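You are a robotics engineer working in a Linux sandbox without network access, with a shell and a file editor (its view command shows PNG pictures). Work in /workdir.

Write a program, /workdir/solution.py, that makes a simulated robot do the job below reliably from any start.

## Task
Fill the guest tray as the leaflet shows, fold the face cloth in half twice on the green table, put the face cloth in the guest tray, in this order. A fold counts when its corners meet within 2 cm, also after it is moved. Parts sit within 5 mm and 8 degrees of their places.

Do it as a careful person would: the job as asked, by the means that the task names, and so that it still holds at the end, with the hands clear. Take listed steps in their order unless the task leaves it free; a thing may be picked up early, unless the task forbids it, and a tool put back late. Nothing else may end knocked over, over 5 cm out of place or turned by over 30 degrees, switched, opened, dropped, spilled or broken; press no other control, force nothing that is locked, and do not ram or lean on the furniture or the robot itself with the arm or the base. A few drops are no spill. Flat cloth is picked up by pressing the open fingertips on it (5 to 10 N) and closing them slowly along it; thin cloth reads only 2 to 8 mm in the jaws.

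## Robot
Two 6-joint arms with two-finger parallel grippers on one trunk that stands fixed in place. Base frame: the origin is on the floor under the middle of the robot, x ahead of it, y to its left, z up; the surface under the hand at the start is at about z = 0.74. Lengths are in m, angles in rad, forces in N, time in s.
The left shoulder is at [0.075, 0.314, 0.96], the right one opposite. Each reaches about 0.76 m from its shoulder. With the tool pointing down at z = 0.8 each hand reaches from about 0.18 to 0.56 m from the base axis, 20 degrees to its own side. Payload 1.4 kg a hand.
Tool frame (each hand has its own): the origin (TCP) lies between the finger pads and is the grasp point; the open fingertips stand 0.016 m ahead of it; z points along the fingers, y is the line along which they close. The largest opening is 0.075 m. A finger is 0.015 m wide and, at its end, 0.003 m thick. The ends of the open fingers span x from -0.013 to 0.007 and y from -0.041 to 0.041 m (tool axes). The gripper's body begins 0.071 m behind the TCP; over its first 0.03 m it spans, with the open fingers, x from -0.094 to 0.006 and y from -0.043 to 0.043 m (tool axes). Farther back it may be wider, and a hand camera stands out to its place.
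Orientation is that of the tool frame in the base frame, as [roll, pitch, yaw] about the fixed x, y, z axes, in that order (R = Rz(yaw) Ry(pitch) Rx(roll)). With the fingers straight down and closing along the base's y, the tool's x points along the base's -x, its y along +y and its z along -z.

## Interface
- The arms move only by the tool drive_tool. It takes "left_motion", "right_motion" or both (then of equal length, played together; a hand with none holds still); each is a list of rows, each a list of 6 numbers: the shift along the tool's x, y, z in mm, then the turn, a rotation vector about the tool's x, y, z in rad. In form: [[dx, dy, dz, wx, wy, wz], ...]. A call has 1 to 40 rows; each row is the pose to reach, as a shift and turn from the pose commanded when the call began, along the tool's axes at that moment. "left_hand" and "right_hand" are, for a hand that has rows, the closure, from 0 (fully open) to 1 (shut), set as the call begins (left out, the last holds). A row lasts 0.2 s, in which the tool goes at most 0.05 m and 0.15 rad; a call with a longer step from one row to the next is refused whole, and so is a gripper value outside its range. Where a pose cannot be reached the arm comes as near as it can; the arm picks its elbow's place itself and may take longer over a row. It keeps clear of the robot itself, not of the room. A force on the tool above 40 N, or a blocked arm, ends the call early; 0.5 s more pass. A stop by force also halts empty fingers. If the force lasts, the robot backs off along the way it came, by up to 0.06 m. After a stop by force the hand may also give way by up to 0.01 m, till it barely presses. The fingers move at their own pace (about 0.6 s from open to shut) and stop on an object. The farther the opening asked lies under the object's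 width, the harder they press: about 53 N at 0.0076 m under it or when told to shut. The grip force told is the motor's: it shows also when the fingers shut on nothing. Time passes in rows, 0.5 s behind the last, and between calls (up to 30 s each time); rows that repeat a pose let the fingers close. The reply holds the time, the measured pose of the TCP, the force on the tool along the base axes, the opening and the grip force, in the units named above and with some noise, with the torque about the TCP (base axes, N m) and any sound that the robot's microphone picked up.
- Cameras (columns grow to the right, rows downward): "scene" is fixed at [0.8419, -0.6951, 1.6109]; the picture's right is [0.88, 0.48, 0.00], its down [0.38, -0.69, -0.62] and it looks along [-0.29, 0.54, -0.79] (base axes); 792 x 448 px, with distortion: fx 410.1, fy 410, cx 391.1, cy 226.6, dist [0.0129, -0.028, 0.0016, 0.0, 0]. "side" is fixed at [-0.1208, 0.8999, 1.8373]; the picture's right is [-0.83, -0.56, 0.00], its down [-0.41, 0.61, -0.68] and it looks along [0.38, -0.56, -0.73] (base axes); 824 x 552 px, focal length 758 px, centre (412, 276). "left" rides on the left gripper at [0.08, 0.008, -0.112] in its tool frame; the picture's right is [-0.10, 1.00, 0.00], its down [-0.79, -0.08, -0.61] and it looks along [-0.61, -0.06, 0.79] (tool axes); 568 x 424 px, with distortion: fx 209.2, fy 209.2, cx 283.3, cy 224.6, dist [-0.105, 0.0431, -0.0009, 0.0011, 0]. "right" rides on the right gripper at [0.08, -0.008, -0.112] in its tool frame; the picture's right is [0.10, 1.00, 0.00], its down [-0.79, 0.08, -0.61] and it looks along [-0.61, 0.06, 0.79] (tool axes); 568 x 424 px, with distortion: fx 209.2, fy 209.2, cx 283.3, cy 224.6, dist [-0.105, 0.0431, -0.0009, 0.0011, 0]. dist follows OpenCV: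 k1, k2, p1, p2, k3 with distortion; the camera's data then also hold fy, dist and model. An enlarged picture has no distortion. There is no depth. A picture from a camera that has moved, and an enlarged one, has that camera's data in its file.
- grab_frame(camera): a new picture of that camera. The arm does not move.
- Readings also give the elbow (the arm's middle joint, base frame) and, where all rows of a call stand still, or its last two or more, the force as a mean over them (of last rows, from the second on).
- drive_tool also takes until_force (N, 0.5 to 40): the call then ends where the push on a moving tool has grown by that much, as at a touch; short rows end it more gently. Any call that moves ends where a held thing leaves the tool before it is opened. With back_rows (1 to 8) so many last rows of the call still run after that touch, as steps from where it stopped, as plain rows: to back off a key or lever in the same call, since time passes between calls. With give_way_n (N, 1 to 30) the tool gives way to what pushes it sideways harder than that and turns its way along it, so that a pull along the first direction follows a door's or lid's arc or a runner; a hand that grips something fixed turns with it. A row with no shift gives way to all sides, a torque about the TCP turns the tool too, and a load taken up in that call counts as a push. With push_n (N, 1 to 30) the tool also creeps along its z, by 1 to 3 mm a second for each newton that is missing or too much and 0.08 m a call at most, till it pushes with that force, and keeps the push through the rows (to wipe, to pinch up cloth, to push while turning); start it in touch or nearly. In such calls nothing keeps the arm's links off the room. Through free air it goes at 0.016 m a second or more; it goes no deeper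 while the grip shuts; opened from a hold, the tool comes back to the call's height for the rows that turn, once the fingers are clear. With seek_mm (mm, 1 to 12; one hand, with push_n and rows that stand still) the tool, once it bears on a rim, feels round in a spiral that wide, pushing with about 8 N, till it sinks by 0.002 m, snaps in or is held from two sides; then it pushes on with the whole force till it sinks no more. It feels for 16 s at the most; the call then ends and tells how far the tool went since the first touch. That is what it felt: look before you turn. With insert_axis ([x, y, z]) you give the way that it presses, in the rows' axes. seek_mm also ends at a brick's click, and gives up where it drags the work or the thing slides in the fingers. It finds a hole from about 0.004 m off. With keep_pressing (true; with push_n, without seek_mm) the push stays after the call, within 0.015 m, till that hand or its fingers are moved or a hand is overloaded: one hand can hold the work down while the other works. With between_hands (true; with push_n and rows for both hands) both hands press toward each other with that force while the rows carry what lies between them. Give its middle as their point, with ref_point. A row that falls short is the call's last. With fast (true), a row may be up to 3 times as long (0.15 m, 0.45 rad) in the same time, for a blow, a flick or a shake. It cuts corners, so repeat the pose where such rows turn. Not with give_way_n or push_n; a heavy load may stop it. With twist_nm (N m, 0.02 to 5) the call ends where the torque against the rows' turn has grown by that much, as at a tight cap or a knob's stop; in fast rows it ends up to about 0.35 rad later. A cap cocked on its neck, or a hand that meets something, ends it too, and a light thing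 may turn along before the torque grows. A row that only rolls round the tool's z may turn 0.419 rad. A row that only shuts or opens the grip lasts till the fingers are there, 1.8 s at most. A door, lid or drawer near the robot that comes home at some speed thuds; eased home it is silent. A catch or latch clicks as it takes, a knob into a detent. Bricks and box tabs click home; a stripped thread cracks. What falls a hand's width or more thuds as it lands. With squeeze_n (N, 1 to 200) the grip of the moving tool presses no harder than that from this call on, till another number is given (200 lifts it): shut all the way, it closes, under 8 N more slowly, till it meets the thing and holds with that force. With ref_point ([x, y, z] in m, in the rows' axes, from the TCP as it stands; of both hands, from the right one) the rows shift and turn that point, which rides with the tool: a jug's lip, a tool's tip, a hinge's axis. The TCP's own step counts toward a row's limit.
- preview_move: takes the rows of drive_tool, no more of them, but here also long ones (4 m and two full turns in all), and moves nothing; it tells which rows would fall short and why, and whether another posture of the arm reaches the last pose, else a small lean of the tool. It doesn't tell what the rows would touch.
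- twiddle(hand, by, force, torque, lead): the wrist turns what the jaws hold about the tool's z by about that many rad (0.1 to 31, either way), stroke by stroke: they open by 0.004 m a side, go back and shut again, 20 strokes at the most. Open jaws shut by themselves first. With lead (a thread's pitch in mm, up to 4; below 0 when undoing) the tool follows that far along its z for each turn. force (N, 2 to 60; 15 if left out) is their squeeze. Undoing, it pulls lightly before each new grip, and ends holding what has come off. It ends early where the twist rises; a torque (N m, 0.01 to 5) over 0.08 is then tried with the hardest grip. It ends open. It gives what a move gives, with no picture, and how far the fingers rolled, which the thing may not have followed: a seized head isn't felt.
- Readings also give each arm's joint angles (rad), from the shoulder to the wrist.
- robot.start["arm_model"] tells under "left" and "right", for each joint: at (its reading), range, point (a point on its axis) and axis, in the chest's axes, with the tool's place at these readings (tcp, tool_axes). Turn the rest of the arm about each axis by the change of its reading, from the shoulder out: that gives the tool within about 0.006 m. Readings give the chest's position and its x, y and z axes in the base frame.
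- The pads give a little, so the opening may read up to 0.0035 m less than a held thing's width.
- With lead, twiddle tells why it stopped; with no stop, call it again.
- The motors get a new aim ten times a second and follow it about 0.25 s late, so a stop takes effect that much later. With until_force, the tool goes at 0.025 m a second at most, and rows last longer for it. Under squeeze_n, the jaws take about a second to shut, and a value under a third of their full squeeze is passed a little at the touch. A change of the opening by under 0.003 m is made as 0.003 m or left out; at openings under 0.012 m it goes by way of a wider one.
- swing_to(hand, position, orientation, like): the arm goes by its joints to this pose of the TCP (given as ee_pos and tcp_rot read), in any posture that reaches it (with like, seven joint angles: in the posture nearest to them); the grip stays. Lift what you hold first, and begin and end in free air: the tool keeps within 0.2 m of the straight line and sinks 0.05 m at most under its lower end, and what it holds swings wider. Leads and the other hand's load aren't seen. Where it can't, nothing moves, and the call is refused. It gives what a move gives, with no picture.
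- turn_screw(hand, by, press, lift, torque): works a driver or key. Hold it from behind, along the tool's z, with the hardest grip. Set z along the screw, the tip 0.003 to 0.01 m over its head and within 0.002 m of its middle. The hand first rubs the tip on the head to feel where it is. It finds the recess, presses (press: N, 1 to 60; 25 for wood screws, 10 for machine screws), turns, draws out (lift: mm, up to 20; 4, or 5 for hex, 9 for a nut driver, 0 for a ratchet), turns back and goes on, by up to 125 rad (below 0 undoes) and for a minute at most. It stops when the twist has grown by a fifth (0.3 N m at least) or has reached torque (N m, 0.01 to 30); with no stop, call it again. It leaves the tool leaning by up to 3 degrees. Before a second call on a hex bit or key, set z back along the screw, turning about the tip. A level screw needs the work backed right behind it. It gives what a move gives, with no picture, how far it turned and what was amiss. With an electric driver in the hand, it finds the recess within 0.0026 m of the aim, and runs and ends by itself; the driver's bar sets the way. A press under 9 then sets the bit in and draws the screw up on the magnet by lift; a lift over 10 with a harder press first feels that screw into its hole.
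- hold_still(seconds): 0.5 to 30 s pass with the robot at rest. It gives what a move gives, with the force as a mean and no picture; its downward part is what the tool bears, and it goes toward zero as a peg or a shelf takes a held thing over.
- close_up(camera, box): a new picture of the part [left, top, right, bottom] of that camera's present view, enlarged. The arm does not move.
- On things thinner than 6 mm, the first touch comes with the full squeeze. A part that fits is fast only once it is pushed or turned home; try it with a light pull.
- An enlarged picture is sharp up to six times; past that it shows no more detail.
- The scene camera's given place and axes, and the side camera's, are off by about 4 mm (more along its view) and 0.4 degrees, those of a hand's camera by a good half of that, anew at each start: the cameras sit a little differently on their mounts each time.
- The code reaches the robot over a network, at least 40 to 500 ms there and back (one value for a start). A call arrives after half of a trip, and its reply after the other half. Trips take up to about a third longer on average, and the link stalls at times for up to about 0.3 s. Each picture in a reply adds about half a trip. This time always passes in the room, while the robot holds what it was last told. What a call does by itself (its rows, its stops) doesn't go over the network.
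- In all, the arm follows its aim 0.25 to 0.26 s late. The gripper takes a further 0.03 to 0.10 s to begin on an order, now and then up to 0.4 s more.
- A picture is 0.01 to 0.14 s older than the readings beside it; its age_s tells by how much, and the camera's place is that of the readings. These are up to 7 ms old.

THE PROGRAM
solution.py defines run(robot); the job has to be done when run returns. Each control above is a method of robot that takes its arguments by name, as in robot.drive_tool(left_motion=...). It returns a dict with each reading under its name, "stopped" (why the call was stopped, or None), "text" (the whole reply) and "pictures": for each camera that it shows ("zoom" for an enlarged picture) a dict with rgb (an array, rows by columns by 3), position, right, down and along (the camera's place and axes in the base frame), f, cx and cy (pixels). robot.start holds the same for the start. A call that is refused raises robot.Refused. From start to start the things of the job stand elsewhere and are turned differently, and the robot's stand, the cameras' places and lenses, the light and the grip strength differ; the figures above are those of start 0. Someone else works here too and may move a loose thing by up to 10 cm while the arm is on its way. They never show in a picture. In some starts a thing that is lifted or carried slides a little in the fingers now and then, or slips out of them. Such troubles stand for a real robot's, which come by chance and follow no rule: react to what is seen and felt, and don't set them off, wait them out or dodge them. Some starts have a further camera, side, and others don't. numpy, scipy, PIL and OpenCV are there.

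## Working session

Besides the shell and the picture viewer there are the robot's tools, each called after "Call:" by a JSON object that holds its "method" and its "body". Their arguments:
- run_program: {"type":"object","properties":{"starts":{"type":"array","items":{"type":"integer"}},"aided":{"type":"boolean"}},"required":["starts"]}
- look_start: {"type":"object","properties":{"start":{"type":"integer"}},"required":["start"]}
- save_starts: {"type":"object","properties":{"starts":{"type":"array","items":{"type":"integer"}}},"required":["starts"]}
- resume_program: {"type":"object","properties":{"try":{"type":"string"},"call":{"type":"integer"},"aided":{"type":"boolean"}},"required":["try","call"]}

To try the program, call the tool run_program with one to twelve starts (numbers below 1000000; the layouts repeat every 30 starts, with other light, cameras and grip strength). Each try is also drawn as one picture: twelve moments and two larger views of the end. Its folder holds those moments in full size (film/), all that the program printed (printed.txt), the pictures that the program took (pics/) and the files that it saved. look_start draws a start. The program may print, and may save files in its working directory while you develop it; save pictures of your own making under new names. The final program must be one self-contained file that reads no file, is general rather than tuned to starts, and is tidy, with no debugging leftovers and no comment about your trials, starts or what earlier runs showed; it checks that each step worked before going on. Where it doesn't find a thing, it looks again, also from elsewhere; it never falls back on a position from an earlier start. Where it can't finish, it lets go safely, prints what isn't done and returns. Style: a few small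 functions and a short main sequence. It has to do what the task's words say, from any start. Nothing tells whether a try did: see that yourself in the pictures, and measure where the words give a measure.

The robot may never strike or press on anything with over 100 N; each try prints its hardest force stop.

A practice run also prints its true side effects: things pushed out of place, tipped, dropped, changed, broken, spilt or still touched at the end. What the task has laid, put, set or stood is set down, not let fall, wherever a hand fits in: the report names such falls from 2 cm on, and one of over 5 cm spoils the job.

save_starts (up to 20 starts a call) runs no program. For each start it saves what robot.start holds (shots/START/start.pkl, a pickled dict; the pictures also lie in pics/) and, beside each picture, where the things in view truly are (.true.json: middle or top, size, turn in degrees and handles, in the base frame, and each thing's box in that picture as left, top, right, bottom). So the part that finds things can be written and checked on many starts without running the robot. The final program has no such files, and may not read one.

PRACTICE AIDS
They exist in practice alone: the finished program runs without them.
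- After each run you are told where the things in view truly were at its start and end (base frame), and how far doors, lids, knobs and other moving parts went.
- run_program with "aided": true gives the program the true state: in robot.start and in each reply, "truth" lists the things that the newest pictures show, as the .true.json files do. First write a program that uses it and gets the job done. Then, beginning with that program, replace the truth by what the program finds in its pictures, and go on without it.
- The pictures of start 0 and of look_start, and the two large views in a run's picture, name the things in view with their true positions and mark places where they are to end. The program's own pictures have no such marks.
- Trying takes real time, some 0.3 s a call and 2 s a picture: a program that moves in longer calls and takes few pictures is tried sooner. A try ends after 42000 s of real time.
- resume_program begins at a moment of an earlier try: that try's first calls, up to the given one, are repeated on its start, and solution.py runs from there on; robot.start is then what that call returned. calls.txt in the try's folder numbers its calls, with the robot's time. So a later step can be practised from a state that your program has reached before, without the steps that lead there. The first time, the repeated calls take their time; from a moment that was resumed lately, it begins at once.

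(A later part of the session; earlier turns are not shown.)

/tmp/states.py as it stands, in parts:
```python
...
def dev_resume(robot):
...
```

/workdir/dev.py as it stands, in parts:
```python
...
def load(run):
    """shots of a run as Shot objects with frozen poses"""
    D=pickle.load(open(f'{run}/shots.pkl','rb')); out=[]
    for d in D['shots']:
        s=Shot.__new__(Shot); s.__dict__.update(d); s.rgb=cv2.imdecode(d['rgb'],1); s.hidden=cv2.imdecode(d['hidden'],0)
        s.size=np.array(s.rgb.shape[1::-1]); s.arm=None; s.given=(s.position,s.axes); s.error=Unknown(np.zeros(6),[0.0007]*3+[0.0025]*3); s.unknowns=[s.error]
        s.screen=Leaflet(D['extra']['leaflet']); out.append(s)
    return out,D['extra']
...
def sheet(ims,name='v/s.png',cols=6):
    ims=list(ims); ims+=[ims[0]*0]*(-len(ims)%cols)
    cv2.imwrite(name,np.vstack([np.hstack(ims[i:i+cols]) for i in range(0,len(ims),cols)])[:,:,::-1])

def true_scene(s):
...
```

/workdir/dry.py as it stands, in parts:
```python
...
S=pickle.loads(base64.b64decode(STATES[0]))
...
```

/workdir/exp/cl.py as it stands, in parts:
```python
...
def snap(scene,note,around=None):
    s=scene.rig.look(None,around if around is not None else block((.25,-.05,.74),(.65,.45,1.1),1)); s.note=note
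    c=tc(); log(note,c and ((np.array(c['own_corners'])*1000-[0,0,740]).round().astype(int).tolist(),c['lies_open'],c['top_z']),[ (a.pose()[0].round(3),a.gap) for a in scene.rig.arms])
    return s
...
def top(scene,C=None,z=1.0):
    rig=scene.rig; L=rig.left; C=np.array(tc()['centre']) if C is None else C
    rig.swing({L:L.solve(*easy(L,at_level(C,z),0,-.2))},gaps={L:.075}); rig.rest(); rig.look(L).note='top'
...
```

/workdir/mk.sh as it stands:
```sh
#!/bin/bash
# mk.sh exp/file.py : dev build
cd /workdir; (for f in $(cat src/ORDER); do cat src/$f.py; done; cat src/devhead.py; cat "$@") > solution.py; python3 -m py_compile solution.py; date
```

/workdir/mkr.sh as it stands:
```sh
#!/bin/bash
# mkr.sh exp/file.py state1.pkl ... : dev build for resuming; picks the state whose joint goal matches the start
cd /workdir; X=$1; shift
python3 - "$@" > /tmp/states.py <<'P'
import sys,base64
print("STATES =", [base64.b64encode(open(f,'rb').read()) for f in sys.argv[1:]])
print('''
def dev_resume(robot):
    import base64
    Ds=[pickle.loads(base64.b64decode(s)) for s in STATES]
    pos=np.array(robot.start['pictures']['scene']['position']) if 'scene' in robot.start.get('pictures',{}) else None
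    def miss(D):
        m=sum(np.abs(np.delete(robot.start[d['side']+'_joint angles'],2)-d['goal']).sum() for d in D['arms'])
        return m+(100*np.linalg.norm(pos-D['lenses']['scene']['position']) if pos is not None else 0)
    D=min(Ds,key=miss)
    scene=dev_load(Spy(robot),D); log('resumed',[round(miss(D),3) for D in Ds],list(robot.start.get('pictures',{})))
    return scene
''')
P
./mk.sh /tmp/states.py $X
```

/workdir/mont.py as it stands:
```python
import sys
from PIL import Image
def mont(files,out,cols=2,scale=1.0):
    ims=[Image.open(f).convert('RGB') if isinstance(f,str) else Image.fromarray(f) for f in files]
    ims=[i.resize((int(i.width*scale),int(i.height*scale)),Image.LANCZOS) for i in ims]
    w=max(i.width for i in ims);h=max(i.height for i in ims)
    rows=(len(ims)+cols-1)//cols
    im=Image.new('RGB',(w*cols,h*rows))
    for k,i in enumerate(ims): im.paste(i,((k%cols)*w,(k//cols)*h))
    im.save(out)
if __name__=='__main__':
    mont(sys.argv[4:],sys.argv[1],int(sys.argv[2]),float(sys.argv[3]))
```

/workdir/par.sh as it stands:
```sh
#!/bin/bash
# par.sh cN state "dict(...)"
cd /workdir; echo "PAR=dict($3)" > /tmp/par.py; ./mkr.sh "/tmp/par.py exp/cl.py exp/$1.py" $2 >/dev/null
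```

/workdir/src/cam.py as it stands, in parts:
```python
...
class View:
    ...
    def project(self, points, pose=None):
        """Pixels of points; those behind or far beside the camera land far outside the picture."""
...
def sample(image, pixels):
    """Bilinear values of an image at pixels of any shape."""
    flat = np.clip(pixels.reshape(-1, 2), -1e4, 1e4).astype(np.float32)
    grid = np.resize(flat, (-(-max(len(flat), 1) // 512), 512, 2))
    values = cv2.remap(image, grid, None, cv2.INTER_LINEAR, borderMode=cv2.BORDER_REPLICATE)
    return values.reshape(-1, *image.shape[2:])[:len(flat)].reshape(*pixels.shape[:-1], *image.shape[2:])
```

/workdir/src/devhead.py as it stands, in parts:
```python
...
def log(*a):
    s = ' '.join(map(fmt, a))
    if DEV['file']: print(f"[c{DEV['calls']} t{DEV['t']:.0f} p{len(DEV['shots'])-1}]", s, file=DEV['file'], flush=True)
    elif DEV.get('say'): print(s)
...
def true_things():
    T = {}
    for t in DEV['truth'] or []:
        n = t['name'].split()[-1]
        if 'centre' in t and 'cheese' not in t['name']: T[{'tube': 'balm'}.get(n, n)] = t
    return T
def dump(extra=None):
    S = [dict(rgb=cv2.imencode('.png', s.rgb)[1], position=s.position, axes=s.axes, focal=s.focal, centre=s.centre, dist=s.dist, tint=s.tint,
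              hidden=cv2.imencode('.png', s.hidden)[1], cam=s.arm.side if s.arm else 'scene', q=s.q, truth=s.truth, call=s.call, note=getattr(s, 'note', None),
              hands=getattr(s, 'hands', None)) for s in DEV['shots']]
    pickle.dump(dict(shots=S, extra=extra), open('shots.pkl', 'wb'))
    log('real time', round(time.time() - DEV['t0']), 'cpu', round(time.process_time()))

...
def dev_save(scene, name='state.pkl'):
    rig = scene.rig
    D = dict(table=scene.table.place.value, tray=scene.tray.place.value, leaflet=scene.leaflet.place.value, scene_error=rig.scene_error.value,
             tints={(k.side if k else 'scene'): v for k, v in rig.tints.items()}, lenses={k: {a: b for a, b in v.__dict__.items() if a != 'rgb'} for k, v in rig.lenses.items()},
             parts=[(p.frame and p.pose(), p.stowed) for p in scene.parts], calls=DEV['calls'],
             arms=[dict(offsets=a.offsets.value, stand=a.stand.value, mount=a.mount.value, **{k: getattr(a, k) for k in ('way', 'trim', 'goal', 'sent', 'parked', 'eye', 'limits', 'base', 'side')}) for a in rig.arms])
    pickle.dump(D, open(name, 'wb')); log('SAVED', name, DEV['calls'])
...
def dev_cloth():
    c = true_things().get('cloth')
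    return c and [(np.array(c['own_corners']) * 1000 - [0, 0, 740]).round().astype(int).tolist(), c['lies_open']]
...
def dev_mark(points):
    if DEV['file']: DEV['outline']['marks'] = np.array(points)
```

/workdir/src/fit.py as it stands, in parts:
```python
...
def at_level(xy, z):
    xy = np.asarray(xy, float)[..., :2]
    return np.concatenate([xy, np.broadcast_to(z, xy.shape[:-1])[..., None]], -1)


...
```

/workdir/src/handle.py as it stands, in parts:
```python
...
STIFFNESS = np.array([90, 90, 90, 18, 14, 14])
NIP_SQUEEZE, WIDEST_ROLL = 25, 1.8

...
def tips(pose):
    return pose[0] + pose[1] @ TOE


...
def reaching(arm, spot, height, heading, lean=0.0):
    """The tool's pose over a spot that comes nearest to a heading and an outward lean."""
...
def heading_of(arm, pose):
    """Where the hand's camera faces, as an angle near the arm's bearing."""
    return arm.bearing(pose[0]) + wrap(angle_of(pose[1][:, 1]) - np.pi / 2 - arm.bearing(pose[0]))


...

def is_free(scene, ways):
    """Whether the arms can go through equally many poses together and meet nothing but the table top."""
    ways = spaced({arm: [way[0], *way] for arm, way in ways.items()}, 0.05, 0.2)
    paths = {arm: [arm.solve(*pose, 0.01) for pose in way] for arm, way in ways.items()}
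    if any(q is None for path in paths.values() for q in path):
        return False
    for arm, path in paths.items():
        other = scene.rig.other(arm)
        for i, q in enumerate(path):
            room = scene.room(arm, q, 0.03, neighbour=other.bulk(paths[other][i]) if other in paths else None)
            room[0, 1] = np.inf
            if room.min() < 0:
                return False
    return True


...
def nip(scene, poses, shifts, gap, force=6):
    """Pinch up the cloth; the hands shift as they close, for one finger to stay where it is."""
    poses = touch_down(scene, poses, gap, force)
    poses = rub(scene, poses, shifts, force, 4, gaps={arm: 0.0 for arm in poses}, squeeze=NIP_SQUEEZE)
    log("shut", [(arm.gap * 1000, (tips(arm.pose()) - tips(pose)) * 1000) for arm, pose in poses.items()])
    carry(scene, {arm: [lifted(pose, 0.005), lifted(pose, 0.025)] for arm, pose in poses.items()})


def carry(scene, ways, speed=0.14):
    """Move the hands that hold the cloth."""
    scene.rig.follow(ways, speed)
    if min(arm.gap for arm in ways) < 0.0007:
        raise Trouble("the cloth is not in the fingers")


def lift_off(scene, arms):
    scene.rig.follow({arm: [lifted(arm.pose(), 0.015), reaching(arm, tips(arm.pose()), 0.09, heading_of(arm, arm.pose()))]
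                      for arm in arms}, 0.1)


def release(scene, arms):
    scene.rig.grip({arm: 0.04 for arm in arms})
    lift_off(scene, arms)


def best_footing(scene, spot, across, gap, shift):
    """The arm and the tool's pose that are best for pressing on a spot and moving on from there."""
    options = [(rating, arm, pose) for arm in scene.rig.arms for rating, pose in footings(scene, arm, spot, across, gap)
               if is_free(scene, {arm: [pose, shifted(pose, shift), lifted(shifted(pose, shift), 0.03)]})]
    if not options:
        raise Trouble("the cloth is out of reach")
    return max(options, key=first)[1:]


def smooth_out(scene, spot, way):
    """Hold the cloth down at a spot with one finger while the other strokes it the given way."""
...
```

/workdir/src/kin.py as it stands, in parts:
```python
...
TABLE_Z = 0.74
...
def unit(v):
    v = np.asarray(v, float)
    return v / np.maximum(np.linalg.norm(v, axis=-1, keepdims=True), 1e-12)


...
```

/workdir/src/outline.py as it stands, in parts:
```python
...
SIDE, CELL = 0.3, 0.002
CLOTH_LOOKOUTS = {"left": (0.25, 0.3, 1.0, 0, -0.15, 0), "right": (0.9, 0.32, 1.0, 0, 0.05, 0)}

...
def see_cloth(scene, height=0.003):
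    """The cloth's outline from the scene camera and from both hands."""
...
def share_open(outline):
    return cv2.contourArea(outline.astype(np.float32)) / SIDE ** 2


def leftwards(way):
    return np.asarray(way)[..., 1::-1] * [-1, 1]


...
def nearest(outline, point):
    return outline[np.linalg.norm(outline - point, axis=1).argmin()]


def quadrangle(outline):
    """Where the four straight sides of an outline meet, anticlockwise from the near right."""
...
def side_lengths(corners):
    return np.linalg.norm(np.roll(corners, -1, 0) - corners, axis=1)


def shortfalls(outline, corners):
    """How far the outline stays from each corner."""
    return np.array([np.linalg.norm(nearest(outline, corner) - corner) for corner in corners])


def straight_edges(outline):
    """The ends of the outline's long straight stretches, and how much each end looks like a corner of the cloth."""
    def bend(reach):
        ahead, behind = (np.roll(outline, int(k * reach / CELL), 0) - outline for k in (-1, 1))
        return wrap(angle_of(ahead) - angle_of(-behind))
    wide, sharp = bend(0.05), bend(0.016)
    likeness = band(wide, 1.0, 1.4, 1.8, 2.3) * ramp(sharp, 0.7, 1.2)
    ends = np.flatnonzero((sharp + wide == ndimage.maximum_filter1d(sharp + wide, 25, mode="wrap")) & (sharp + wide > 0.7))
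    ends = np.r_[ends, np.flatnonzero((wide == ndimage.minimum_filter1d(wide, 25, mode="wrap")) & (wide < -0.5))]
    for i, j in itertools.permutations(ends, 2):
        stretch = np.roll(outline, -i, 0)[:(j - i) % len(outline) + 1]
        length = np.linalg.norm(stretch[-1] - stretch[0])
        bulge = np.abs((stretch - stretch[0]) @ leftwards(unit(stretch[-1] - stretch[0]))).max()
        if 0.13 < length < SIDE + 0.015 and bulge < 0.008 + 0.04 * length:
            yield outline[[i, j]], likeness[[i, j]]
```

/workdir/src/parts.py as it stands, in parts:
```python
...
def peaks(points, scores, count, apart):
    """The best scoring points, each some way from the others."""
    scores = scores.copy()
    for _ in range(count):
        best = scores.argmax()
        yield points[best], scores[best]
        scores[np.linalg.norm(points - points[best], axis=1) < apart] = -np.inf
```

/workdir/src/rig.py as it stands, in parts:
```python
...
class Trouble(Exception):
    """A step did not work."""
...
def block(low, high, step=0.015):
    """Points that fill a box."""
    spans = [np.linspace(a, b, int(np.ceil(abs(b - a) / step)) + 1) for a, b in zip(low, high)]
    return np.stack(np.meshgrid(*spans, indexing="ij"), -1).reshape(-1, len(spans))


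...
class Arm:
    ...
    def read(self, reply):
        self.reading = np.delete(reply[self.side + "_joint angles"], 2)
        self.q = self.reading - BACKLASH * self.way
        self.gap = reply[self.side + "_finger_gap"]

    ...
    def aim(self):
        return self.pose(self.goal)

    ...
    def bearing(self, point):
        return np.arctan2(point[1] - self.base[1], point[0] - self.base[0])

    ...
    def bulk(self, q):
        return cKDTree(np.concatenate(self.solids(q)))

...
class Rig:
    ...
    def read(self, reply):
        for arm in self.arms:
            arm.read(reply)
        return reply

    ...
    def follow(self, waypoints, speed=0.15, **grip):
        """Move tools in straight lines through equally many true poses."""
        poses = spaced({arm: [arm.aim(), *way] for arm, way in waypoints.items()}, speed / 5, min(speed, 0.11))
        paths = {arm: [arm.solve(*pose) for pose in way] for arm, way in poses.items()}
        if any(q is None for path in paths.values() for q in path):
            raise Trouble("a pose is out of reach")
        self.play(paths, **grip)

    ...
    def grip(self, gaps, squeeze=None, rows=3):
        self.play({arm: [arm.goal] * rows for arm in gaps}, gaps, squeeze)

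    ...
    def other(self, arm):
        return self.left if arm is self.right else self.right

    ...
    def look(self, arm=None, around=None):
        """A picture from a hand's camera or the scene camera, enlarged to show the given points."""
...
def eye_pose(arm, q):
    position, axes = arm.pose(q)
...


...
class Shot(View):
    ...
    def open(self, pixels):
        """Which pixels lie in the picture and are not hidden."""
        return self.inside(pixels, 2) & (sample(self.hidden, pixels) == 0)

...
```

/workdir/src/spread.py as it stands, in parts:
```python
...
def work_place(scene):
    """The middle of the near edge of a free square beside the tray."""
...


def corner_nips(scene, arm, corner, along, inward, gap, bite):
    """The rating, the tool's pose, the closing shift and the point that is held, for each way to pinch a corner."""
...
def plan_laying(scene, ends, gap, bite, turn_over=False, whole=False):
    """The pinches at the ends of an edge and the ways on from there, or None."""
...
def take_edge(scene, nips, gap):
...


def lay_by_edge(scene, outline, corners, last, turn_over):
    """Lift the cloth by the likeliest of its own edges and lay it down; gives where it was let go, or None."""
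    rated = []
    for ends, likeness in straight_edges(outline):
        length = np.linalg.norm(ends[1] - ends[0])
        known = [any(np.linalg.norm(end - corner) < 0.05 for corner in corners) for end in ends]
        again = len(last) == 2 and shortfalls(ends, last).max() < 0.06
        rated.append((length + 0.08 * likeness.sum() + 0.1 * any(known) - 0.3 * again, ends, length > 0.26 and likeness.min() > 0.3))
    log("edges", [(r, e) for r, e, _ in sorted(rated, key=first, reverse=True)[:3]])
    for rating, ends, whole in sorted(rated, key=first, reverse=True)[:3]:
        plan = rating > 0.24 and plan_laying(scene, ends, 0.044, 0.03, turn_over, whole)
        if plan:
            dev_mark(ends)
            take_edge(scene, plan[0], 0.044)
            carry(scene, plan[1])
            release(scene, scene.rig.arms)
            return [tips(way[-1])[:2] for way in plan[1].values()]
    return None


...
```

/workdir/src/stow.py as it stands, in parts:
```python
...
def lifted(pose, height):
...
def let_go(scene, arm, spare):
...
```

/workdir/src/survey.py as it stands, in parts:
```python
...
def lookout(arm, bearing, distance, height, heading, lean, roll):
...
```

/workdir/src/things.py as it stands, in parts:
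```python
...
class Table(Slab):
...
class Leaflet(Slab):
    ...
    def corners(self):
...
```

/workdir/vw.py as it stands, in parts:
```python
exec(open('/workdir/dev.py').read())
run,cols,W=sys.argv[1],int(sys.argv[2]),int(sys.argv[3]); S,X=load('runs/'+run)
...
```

```bash
cd /workdir
python3 - <<'E'
s=open('src/spread.py').read()
a=s.index('def lay_by_edge'); 
s=s[:a]+'''def lay_by_edge(scene, outline, known, last, turn_over):
    """Lift the cloth by a long straight stretch, best an edge of its own, and lay it down; gives where it was let go."""
    rated = []
    for ends, likeness in straight_edges(outline):
        length = np.linalg.norm(ends[1] - ends[0])
        likeness = np.maximum(likeness, [0.7 * any(np.linalg.norm(end - corner) < 0.05 for corner in known) for end in ends])
        again = len(last) == 2 and shortfalls(ends, last).max() < 0.07
        whole = abs(length - SIDE + 0.012) < 0.025 and likeness.min() > 0.3
        rated.append((likeness.sum() + whole - 5 * abs(length - SIDE) - 3 * again, ends, whole))
    log("edges", [(r, e) for r, e, _ in sorted(rated, key=first, reverse=True)[:3]])
    for rating, ends, whole in sorted(rated, key=first, reverse=True)[:3]:
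        plan = rating > 0 and plan_laying(scene, ends, 0.044, 0.03, turn_over, whole)
        if plan:
            dev_mark(ends)
            take_edge(scene, plan[0], 0.044)
            carry(scene, plan[1])
            release(scene, scene.rig.arms)
            return [tips(way[-1])[:2] for way in plan[1].values()]
    return None


def lay_by_tip(scene, outline, middle):
    """Hang the cloth from an outlying point and lay it down with its lowest corner trailing; gives where it was let go."""
    arm, gap = scene.rig.left, 0.044
    end = np.minimum(work_place(scene) + [0.14, 0.26], [1, scene.table.place.value[1] + Table.size[1] / 2 - 0.05])
    start = end - [0, 0.42]
    for tip, _ in peaks(outline, np.linalg.norm(outline - middle, axis=1), 8, 0.05):
        inward = unit(outline.mean(0) - tip)
        sides = unit(inward - leftwards(inward)), unit(inward + leftwards(inward))
        for _, pose, shift, held in sorted(corner_nips(scene, arm, tip, *sides, gap, 0.03), key=first, reverse=True)[:6]:
            stages = [(held, 0.1), ((held + start) / 2, 0.33), (start, 0.43)]
            stages += [(start + share * (end - start), height) for share, height in ((0.2, 0.34), (0.55, 0.18), (0.9, 0.03), (1, 0.012))]
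            roll = heading_of(arm, pose) - arm.bearing(held)
            try:
                way = [reaching(arm, spot, height, arm.bearing(spot) + roll) for spot, height in stages]
            except Trouble:
                continue
            if is_free(scene, {arm: [lifted(pose, 0.03), *way]}):
                dev_mark([tip])
                nip(scene, {arm: pose}, {arm: shift}, gap)
                carry(scene, {arm: way}, 0.18)
                release(scene, [arm])
                return [end]
    raise Trouble("the cloth is out of reach")


def spread(scene):
    """Lay the cloth out flat; gives its corners."""
    last, known, best, idle, smoothed = [], [], 0, 0, 0
    for _ in range(8):
        outline = see_cloth(scene)
        square, share = quadrangle(outline), share_open(outline)
        short = shortfalls(outline, square)
        squarish = np.abs(side_lengths(square) - SIDE).max() < 0.025 and share > 0.85
        log("open", share, side_lengths(square), short)
        if squarish and short.max() < 0.011:
            return square
        try:
            if squarish and short.max() < 0.05 and smoothed < 3:
                smoothed += 1
                corner = square[short.argmax()]
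                way = unit(corner - nearest(outline, corner))
                dev_mark([corner - way * (2 * short.max() + 0.015), corner])
                smooth_out(scene, corner - way * (2 * short.max() + 0.015), way)
                continue
            best, idle = (share, 0) if share > best + 0.04 else (best, idle + 1)
            if len(last) == 1:
                known = known + [outline[np.linalg.norm(outline - last[0], axis=1).argmax()]]
            laid = last and idle < 3 and lay_by_edge(scene, outline, known, last, smoothed > 1)
            if not laid:
                laid, best = lay_by_tip(scene, outline, np.mean(last or outline, 0)), 0
            last, known, smoothed = laid, laid if last else [], 0
        except Trouble as trouble:
            log("TROUBLE", trouble)
            let_go(scene)
            last, known = [], []
    raise Trouble("the cloth does not come to lie flat")
'''
open('src/spread.py','w').write(s)
o=open('src/outline.py').read()
o=o.replace("if 0.13 < length < SIDE + 0.015 and","if 0.22 < length < 0.37 and")
open('src/outline.py','w').write(o)
h=open('src/handle.py').read()
h=h.replace('''def best_footing(''','''def let_go(scene):
    """After a mishap, lower what the hands still hold of the cloth and take them away."""
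    for arm in scene.rig.arms:
        spot, heading = tips(arm.pose()), heading_of(arm, arm.pose())
        if arm.nipping and arm.gap > EMPTY and spot[2] > TABLE_Z + 0.04:
            with contextlib.suppress(Trouble):
                way = [reaching(arm, spot, height, heading) for height in np.linspace(spot[2] - TABLE_Z, 0.035, 5)]
                while way and not is_free(scene, {arm: [arm.aim(), *way]}, True):
                    way.pop()
                scene.rig.follow({arm: [arm.aim(), *way]})
        scene.rig.grip({arm: 0.04})
        if tips(arm.pose())[2] < TABLE_Z + 0.07:
            lift_off(scene, [arm])


def best_footing(''')
h=h.replace('''def is_free(scene, ways):
    """Whether the arms can go through equally many poses together and meet nothing but the table top."""''','''def is_free(scene, ways):
    """Whether the arms can go through equally many poses together and meet nothing but the table top."""''')
h=h.replace("neighbour=other.bulk(paths[other][i]) if other in paths else None)","neighbour=other.bulk(paths[other][i] if other in paths else other.goal))")
h=h.replace("*way]}, True)","*way]})").replace("if arm.nipping and arm.gap > EMPTY and","if EMPTY < arm.gap < 0.028 and")
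h=h.replace("NIP_SQUEEZE, WIDEST_ROLL = 25, 1.8","NIP_SQUEEZE, EMPTY, WIDEST_ROLL = 25, 0.0007, 1.8").replace("in ways) < 0.0007","in ways) < EMPTY")
open('src/handle.py','w').write(h)
E
cat > exp/h.py <<'E'
def tc(): return true_things().get('cloth')
def own(): return np.array(tc()['own_corners'])
def snap(scene,note,around=None):
    s=scene.rig.look(None,around if around is not None else block((.25,-.05,.74),(.65,.45,1.1),1)); s.note=note
    log(note,dev_cloth(),[(tips(a.pose()).round(3),a.gap) for a in scene.rig.arms]); return s
def zoom(scene,note,r=.2):
    return snap(scene,note,at_level(tc()['centre'],.75)+block([-r*.8,-r*.8,0],[r*.8,r*.8,.01],1))
def run(robot):
    scene=dev_resume(robot)
    try: main(scene,scene.rig,*scene.rig.arms)
    except Exception:
        log(traceback.format_exc()); print(traceback.format_exc()[-200:])
    finally:
        dump(dict(table=scene.table.place.value,tray=scene.tray.place.value,leaflet=scene.leaflet.place.value))
E
cat > exp/d1.py <<'E'
def main(scene,rig,L,R):
    spread(scene); dev_save(scene,'flat.pkl')
E
cat > seen.py <<'E'
"""seen.py cols px RUN... : top-down views of every 'seen' moment with outline and marks"""
exec(open('/workdir/dev.py').read())
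cols,N=int(sys.argv[1]),int(sys.argv[2]); ims=[]
for run in sys.argv[3:]:
    run,_,sl=run.partition(':'); S,X=load('runs/'+run); row=[]
    for i,s in enumerate(S):
        if not isinstance(s.hands,dict): continue
        o=s.hands['outline']; c=(o.max(0)+o.min(0))/2; r=max(np.ptp(o,axis=0).max()/2+.03,.12)
        src=[t for t in S[:i+1] if t.cam=='scene'][-1]
        g=np.linspace(r,-r,N); P=np.stack(np.meshgrid(g,g,indexing='ij'),-1)+c
        im=np.ascontiguousarray(sample(src.rgb,src.project(at_level(P,.744))))
        px=lambda p:tuple(((r-(np.array(p)[:2]-c))/(2*r)*(N-1))[::-1].round().astype(int))
        for p in o[::3]: cv2.circle(im,px(p),0,(255,255,0),-1)
        for p in s.hands['marks']: cv2.circle(im,px(p),6,(255,0,0),2)
        for t in s.truth or []:
            for k,p in enumerate(t.get('own_corners',[])): cv2.circle(im,px(p),2,(0,255,255),-1)
        cv2.putText(im,f'{run.split("start")[1]}:{i} c{s.call} {c[0]:.2f},{c[1]:.2f}',(2,12),0,.4,(255,255,255)); row.append(im)
    if sl: row=eval(f'row[{sl}]')
    ims+=row
    if len(sys.argv)>4 and not sl: ims+=[np.zeros((N,N,3),np.uint8)]*(-len(row)%cols)
sheet(ims,cols=cols)
E
sed -i 's#exp/cl.py#exp/h.py#' par.sh
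./mkr.sh "exp/h.py exp/d1.py" runs/011_start0/state.pkl && time python3 dry.py 014_start0 3 12
```

```text
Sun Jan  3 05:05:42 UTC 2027
 dev_save(scene,'flat.pkl')
    ~~~~~~^^^^^^^
  File "/workdir/solution.py", line 1835, in spread
    raise Trouble("the cloth does not come to lie flat")
Trouble: the cloth does not come to lie flat

[c326 t256 p23] Traceback (most recent call last):
  File "/workdir/solution.py", line 1936, in run
    try: main(scene,scene.rig,*scene.rig.arms)
         ~~~~^^^^^^^^^^^^^^^^^^^^^^^^^^^^^^^^^
  File "/workdir/solution.py", line 1942, in main
    spread(scene); dev_save(scene,'flat.pkl')
    ~~~~~~^^^^^^^
  File "/workdir/solution.py", line 1835, in spread
    raise Trouble("the cloth does not come to lie flat")
Trouble: the cloth does not come to lie flat

[c326 t256 p23] real time 4 cpu 5

real	0m4.501s
user	0m4.437s
sys	0m0.287s
```

```bash
cd /workdir && cut -c1-260 /tmp/dry/log.txt | grep -v "miss\|nudge" | head -22
```

```text
[c183 t0 p-1] resumed [0.155] [zoom, left, right]
[c189 t6 p2] seen [[[379, 195, 20], [501, 315, 5], [479, 100, 3], [303, -7, 5]], 0.62]
[c189 t6 p2] open 0.3887 [0.1687, 0.2947, 0.2112, 0.3917] [0.0086, 0.0352, 0.0619, 0.0577]
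[c195 t16 p2] pressed [[[493.4502, 296.4993, -10.1583], [-20.4305, -1.283, -23.8971], [0, 0, 0]]]
[c196 t18 p2] shut [[4.0, [-9.5891, -5.7286, -5.6051]]]
[c207 t39 p5] seen [[[379, 195, 20], [501, 315, 5], [479, 100, 3], [303, -7, 5]], 0.62]
[c207 t39 p5] open 0.39 [0.1689, 0.3158, 0.205, 0.3794] [0.0081, 0.0349, 0.0766, 0.0498]
[c207 t39 p5] edges []
[c213 t49 p5] pressed [[[378.9446, -32.076, -10.5863], [-7.4248, 16.9804, -27.9049], [0, 0, 0]]]
[c214 t51 p5] shut [[4.0, [0.6152, 8.3294, -6.6382]]]
[c225 t71 p8] seen [[[379, 195, 20], [501, 315, 5], [479, 100, 3], [303, -7, 5]], 0.62]
[c225 t71 p8] open 0.3885 [0.1687, 0.2947, 0.2113, 0.3917] [0.0086, 0.0352, 0.0619, 0.0577]
[c225 t71 p8] edges []
[c231 t81 p8] pressed [[[379.5964, -32.0648, -10.5986], [-7.447, 16.9858, -27.9544], [0, 0, 0]]]
[c232 t83 p8] shut [[4.0, [0.612, 8.3373, -6.6464]]]
[c243 t103 p11] seen [[[379, 195, 20], [501, 315, 5], [479, 100, 3], [303, -7, 5]], 0.62]
[c243 t103 p11] open 0.3885 [0.1687, 0.2947, 0.2113, 0.3917] [0.0086, 0.0352, 0.0619, 0.0577]
[c243 t103 p11] edges []
[c249 t114 p11] pressed [[[379.5964, -32.0648, -10.5986], [-7.447, 16.9858, -27.9544], [0, 0, 0]]]
[c250 t115 p11] shut [[4.0, [0.612, 8.3373, -6.6464]]]
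[c261 t136 p14] seen [[[379, 195, 20], [501, 315, 5], [479, 100, 3], [303, -7, 5]], 0.62]
[c261 t136 p14] open 0.3885 [0.1687, 0.2947, 0.2113, 0.3917] [0.0086, 0.0352, 0.0619, 0.0577]
```

Call:
{"method": "resume_program", "body": {"try": "011_start0", "call": 183, "aided": true}}

```text
start 0: the program ran to its end; ended at 338 s after 4 calls; force stops 0; side effects: none; picture: runs/036_start0/film.png
truly, at the start (base frame, m): guest tray middle [0.494, -0.181, 0.753], turned 104.0 degrees; round soap dish middle [0.315, 0.438, 0.751], turned 122.0 degrees; round honey soap middle [0.547, 0.342, 0.754], turned -68.0 degrees; hand salve pot middle [0.645, 0.225, 0.761], turned -125.0 degrees; votive candle middle [0.38, 0.326, 0.765], turned -129.0 degrees; lip balm tube middle [0.373, 0.241, 0.773], turned -109.0 degrees; face cloth middle [0.483, 0.064, 0.763], its own corners [[0.505, 0.058, 0.743], [0.509, -0.043, 0.747], [0.458, 0.081, 0.798], [0.541, 0.178, 0.743]], 24% lying open; green table top [0.61, 0.05, 0.74], turned -90.0 degrees; guest tray top [0.545, -0.169, 0.746], turned 104.0 degrees
truly, at the end (base frame, m): guest tray middle [0.494, -0.181, 0.753], turned 104.0 degrees; round soap dish middle [0.412, -0.264, 0.757], turned -18.0 degrees; round honey soap middle [0.413, -0.264, 0.766], turned -157.0 degrees; hand salve pot middle [0.368, -0.19, 0.767], turned -153.0 degrees; votive candle middle [0.397, -0.129, 0.771], turned 158.0 degrees; lip balm tube middle [0.425, -0.19, 0.779], turned 177.0 degrees; face cloth middle [0.483, 0.064, 0.763], its own corners [[0.505, 0.058, 0.743], [0.509, -0.043, 0.747], [0.458, 0.081, 0.798], [0.541, 0.178, 0.743]], 24% lying open; green table top [0.61, 0.05, 0.74], turned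 -90.0 degrees; guest tray top [0.545, -0.169, 0.746], turned 104.0 degrees
^^^^^^^^^^^^^^^^^^^^^^^^^^^^^^^^^^^^^^^^^^^^^^^^^^^^^^^^^^^^^^^^^^^^^^^^
  File "solution.py", line 344, in play
    raise Trouble("the move was cut short")
<run_path>.Trouble: the move was cut short
```

```bash
cd /workdir && cut -c1-250 runs/036_start0/log.txt | grep -v "miss\|nudge" | head -50; python3 seen.py 4 300 036_start0
```

```text
[c183 t0 p-1] resumed [0.058] []
[c185 t337 p0] STOPPED None [left hand out of reach, approached as far as the arm can: row 11 (row 11: joint 4 at its end (1 is at the shoulder); short by 0.016 m and 0.087 rad)]
[c187 t338 p0] Traceback (most recent call last):
  File "solution.py", line 1936, in run
    try: main(scene,scene.rig,*scene.rig.arms)
         ~~~~^^^^^^^^^^^^^^^^^^^^^^^^^^^^^^^^^
  File "solution.py", line 1942, in main
    spread(scene); dev_save(scene,'flat.pkl')
    ~~~~~~^^^^^^^
  File "solution.py", line 1809, in spread
    outline = see_cloth(scene)
  File "solution.py", line 1468, in see_cloth
    rig.swing({arm: lookout(arm, *CLOTH_LOOKOUTS[arm.side]) for arm in rig.arms}, gaps={arm: 0.0 for arm in rig.arms})
    ~~~~~~~~~^^^^^^^^^^^^^^^^^^^^^^^^^^^^^^^^^^^^^^^^^^^^^^^^^^^^^^^^^^^^^^^^^^^^^^^^^^^^^^^^^^^^^^^^^^^^^^^^^^^^^^^^^
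  File "solution.py", line 357, in swing
    self.play({arm: np.linspace(arm.goal, q, count + 1)[1:] for arm, q in goals.items()}, **grip)
    ~~~~~~~~~^^^^^^^^^^^^^^^^^^^^^^^^^^^^^^^^^^^^^^^^^^^^^^^^^^^^^^^^^^^^^^^^^^^^^^^^^^^^^^^^^^^^
  File "solution.py", line 344, in play
    raise Trouble("the move was cut short")
<run_path>.Trouble: the move was cut short

[c187 t338 p0] real time 252 cpu 1Traceback (most recent call last):
  File "/workdir/seen.py", line 21, in <module>
    sheet(ims,cols=cols)
    ~~~~~^^^^^^^^^^^^^^^
  File "<string>", line 54, in sheet
IndexError: list index out of range
```

View /workdir/v/s.png

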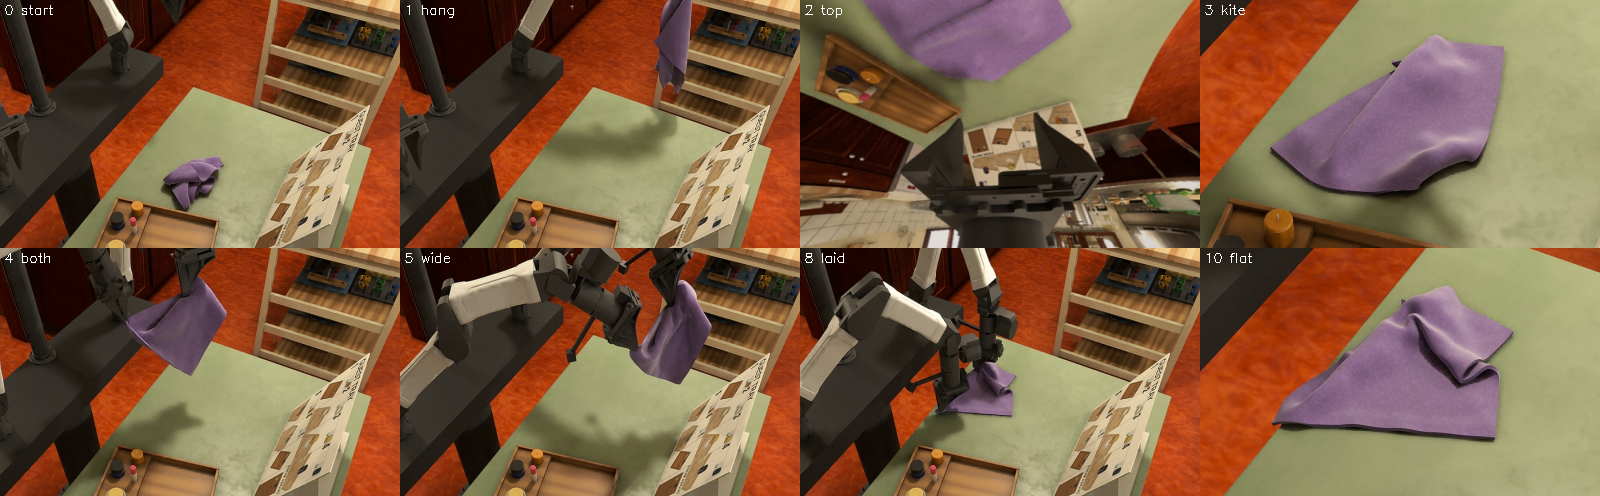

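```bash
cd /workdir && cat src/survey.py; python3 - <<'E'
exec(open('dev.py').read())
sc=true_scene(0)
for a in sc.rig.arms:
    print(a.limits.T, lookout(a,*CLOTH_LOOKOUTS[a.side]), a.parked)
L=sc.rig.left
for r,z,l in ((.3,1.0,-.15),(.3,.96,-.15),(.3,1,0),(.26,.98,-.1),(.26,.95,-.2),(.3,.93,-.25),(.35,.93,-.25),(.35,.9,-.35)):
    q=lookout(L,.25,r,z,0,l,0); print(r,z,l,q,eye_pose(L,q)[0])
E
```

```text
# ---------------------------------------------------- survey and calibration

# Inward bearing, distance and height of the TCP; inward heading, lean and inward roll of the tool.
LOOKOUTS = [(0.35, 0.24, 1.02, 0, 0.1, 0), (0.1, 0.33, 0.97, 0, 0, 1.2), (0.0, 0.4, 0.92, 0, 0.1, 0.2),
            (0.3, 0.3, 0.92, 1.3, 0.35, -1.0), (0.5, 0.26, 0.9, 0, -0.35, 0), (0.9, 0.36, 0.97, 0, 0.05, -1.3),
            (0.9, 0.47, 0.92, -1.0, 0.35, 0.6), (0.5, 0.42, 1.05, 0, 0.55, 0), (0.7, 0.6, 0.89, 0, 0.65, 0)]


def lookout(arm, bearing, distance, height, heading, lean, roll):
    inward = -SIDES[arm.side]
    position = at_level(arm.base + distance * turn(2, inward * bearing)[:, 0], height)
    return inverse(arm.side, position, hand_axes(inward * (bearing + heading), lean, inward * roll))


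def parking_posture(rig, arm):
    """A folded posture that keeps out of the scene camera's view of the table."""
    lens = rig.lenses["scene"]
    costs = []
    postures = [np.array([swivel, -0.5, 1.9, 1.2, np.pi / 2, 0]) for swivel in (-0.3, -0.7, -1.1, -1.5)]
    for q in postures:
        shadow = lens.on_level(lens.project(np.concatenate(arm.solids(q))), TABLE_Z)
        costs.append(np.mean(box_distance(shadow[:, :2], (0.17, -0.55), (0.9, 0.55)) < 0) - 0.01 * q[0])
    return postures[np.argmin(costs)]


def calibrate(rig, shots, table, tray, reaches):
    """Fit the arms, the cameras, the table and the tray to all the shots together."""
    free = [table.place, tray.place] + [u for shot in shots for u in shot.unknowns]
    return refine(shots, [table, tray], free, reaches)


def survey(rig):
    """Find the table, the tray and the leaflet, and calibrate the arms on them."""
    for arm in rig.arms:
        arm.parked = parking_posture(rig, arm)
        arm.parked_bulk = arm.bulk(arm.parked)
    rig.swing({arm: arm.parked for arm in rig.arms})
    wide = rig.look()
    table = find_table(wide)
    tray, close = find_tray(rig, wide)
    shots = [wide, close]
    for arm in rig.arms:
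        for place in LOOKOUTS:
            rig.swing({arm: lookout(arm, *place)})
            rig.rest()
            shots.append(rig.look(arm))
        rig.swing({arm: arm.parked})
    for arm in rig.arms:
        own = [shot for shot in shots if shot.arm is arm]
        log("coarse", refine(own, [table, tray], [arm.offsets, arm.stand], (48, 32, 16)))
    log("calibration", calibrate(rig, shots, table, tray, (12, 6, 3, 3)))
    leaflet = rig.screen = find_leaflet([shot for shot in shots if shot.arm and shot.position[2] > 1.07], table)
    for shot in shots:
        shot.hide(leaflet.corners(), 0.005)
    log("calibration", calibrate(rig, shots, table, tray, (3,)))
    return table, tray, leaflet, shots
[[-2.5531 -1.5059  0.3602 -1.5059  0.0649 -2.0295]
 [ 2.9894  2.0295  3.0243  1.5059  3.0767  2.0295]] [0.25   0.4258 1.2636 1.6022 1.5708 0.    ] [-0.3    -0.5     1.9     1.2     1.5708  0.    ]
[[-2.5531 -1.5059  0.3602 -1.5059  0.0649 -2.0295]
 [ 2.9894  2.0295  3.0243  1.5059  3.0767  2.0295]] [0.9    0.3143 1.3729 1.4044 1.5708 0.    ] [-0.3    -0.5     1.9     1.2     1.5708  0.    ]
0.3 1.0 -0.15 [0.25   0.4258 1.2636 1.6022 1.5708 0.    ] [0.2936 0.2489 1.1228]
0.3 0.96 -0.15 [0.25   0.4189 1.4323 1.4404 1.5708 0.    ] [0.2938 0.249  1.0828]
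0.3 1 0 [0.25   0.2808 1.4243 1.4364 1.5708 0.    ] [0.2765 0.2533 1.1125]
0.26 0.98 -0.1 [ 0.25    0.212   1.6124  1.4172  1.5708 -0.    ] [0.2491 0.2604 1.0996]
0.26 0.95 -0.2 [0.25   0.3118 1.6363 1.3934 1.5708 0.    ] [0.2611 0.2574 1.0755]
0.3 0.93 -0.25 [0.25   0.5257 1.4301 1.4358 1.5708 0.    ] [0.3061 0.246  1.0581]
0.35 0.93 -0.25 [0.25   0.7495 1.0668 1.5754 1.5708 0.    ] [0.3545 0.2336 1.0582]
0.35 0.9 -0.35 [0.25   0.8725 1.0141 1.6049 1.5708 0.    ] [0.3672 0.2304 1.0322]
```

```bash
cd /workdir && sed -i 's/"left": (0.25, 0.3, 1.0, 0, -0.15, 0)/"left": (0.25, 0.26, 0.98, 0, -0.1, 0)/' src/outline.py && ./mkr.sh "exp/h.py exp/d1.py" runs/011_start0/state.pkl
```

```text
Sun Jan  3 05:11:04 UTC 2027
```

Call:
{"method": "resume_program", "body": {"try": "011_start0", "call": 183, "aided": true}}

```text
start 0: the program ran to its end; ended at 499 s after 77 calls; force stops 0; side effects: none; picture: runs/037_start0/film.png
truly, at the start (base frame, m): guest tray middle [0.494, -0.181, 0.753], turned 104.0 degrees; round soap dish middle [0.315, 0.438, 0.751], turned 122.0 degrees; round honey soap middle [0.547, 0.342, 0.754], turned -68.0 degrees; hand salve pot middle [0.645, 0.225, 0.761], turned -125.0 degrees; votive candle middle [0.38, 0.326, 0.765], turned -129.0 degrees; lip balm tube middle [0.373, 0.241, 0.773], turned -109.0 degrees; face cloth middle [0.483, 0.064, 0.763], its own corners [[0.505, 0.058, 0.743], [0.509, -0.043, 0.747], [0.458, 0.081, 0.798], [0.541, 0.178, 0.743]], 24% lying open; green table top [0.61, 0.05, 0.74], turned -90.0 degrees; guest tray top [0.545, -0.169, 0.746], turned 104.0 degrees
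truly, at the end (base frame, m): guest tray middle [0.494, -0.181, 0.753], turned 104.0 degrees; round soap dish middle [0.412, -0.264, 0.757], turned -18.0 degrees; round honey soap middle [0.413, -0.264, 0.766], turned -157.0 degrees; hand salve pot middle [0.368, -0.19, 0.767], turned -153.0 degrees; votive candle middle [0.397, -0.129, 0.771], turned 158.0 degrees; lip balm tube middle [0.425, -0.19, 0.779], turned 177.0 degrees; face cloth middle [0.427, 0.164, 0.743], its own corners [[0.561, 0.323, 0.743], [0.58, 0.025, 0.744], [0.286, 0.015, 0.753], [0.274, 0.303, 0.749]], 99% lying open; green table top [0.61, 0.05, 0.74], turned -90.0 degrees; guest tray top [0.545, -0.169, 0.746], turned 104.0 degrees
```

```bash
cd /workdir && cut -c1-250 runs/037_start0/log.txt | grep -v "miss\|nudge" | head -50; python3 seen.py 4 300 037_start0
```

```text
[c183 t0 p-1] resumed [0.058] []
[c189 t342 p2] seen [[[505, 58, 3], [509, -43, 7], [458, 81, 58], [541, 178, 3]], 0.24]
[c189 t342 p2] open 0.2017 [0.1182, 0.2105, 0.1223, 0.2139] [0.0017, 0.0042, 0.0332, 0.0442]
[c193 t351 p2] pressed [[[503.7001, -31.8199, 9.2649], [1.0784, -2.6702, 0.218], [1.1, -0.3, 8.2]]]
[c194 t353 p2] shut [[7.1, [-1.0024, -4.7175, -0.5488]]]
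[c195 t354 p2] TROUBLE the cloth is not in the fingers
[c205 t372 p5] seen [[[505, 58, 3], [518, -39, 3], [470, 79, 57], [541, 178, 3]], 0.24]
[c205 t372 p5] open 0.2112 [0.119, 0.2092, 0.1242, 0.225] [0.0036, 0.0063, 0.0327, 0.0462]
[c209 t381 p5] pressed [[[507.4236, -31.8771, 8.2749], [0.9358, -0.6476, 0.0662], [2.0, -0.5, 9.0]]]
[c210 t384 p5] shut [[9.6, [0.8691, -5.7324, 0.9284]]]
[c221 t408 p8] seen [[[375, 205, 3], [416, 421, 6], [350, 234, 3], [473, 26, 7]], 0.55]
[c221 t408 p8] open 0.4962 [0.1615, 0.3761, 0.2116, 0.282] [0.0754, 0.0366, 0.0263, 0.0125]
[c221 t408 p8] edges [[-0.2607, [[0.5162, 0.1431], [0.452, 0.3825]]]]
[c225 t418 p8] pressed [[[468.6684, 42.564, 2.4093], [-2.3668, 2.1484, -0.2847], [0.0, 1.1, 6.6]]]
[c226 t420 p8] shut [[13.0, [-0.6881, -0.1595, 0.8347]]]
[c237 t443 p11] seen [[[393, 202, 11], [448, 127, 5], [257, 254, 4], [428, 480, 27]], 0.6]
[c237 t443 p11] open 0.5411 [0.2301, 0.1619, 0.2647, 0.2905] [0.0041, 0.0046, 0.0307, 0.0058]
[c237 t443 p11] edges [[2.4924, [[0.4262, 0.4822], [0.2582, 0.2532]]], [1.6206, [[0.2582, 0.2532], [0.4456, 0.1303]]], [0.4813, [[0.5162, 0.2152], [0.4262, 0.4822]]]]
[c237 t443 p11] laying [[0.4262, 0.4822], [0.2582, 0.2532]] outwards False span 0.2536 0.4 [[left, 0.2658, [0.0027, -0.0174]], [right, -0.4006, [0.0174, 0.0027]]]
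[c242 t459 p11] pressed [[[427.4135, 474.3112, 3.1881], [-2.4471, -1.2699, 0.7345], [0.0, 0.3, 6.5]], [[266.0972, 254.4043, 5.8604], [-1.5102, 0.8684, -1.1941], [-0.4, 0.7, 7.5]]]
[c243 t462 p11] shut [[3.4, [-2.4766, 2.3275, 1.7396]], [2.5, [-2.8675, 3.0528, 0.1905]]]
[c246 t474 p11] STOPPED None [left hand out of reach, approached as far as the arm can: row 9 (row 9: the arm would meet the robot's body; short by 0.009 m and 0.0 rad)]
[c248 t476 p11] TROUBLE the move was cut short
[c260 t499 p14] seen [[[561, 323, 3], [580, 25, 4], [286, 15, 13], [274, 303, 9]], 0.99]
[c260 t499 p14] open 0.943 [0.2926, 0.2948, 0.2886, 0.2899] [0.0069, 0.004, 0.0042, 0.0019]
[c260 t499 p14] SAVED flat.pkl 260
[c260 t499 p14] real time 252 cpu 3
```

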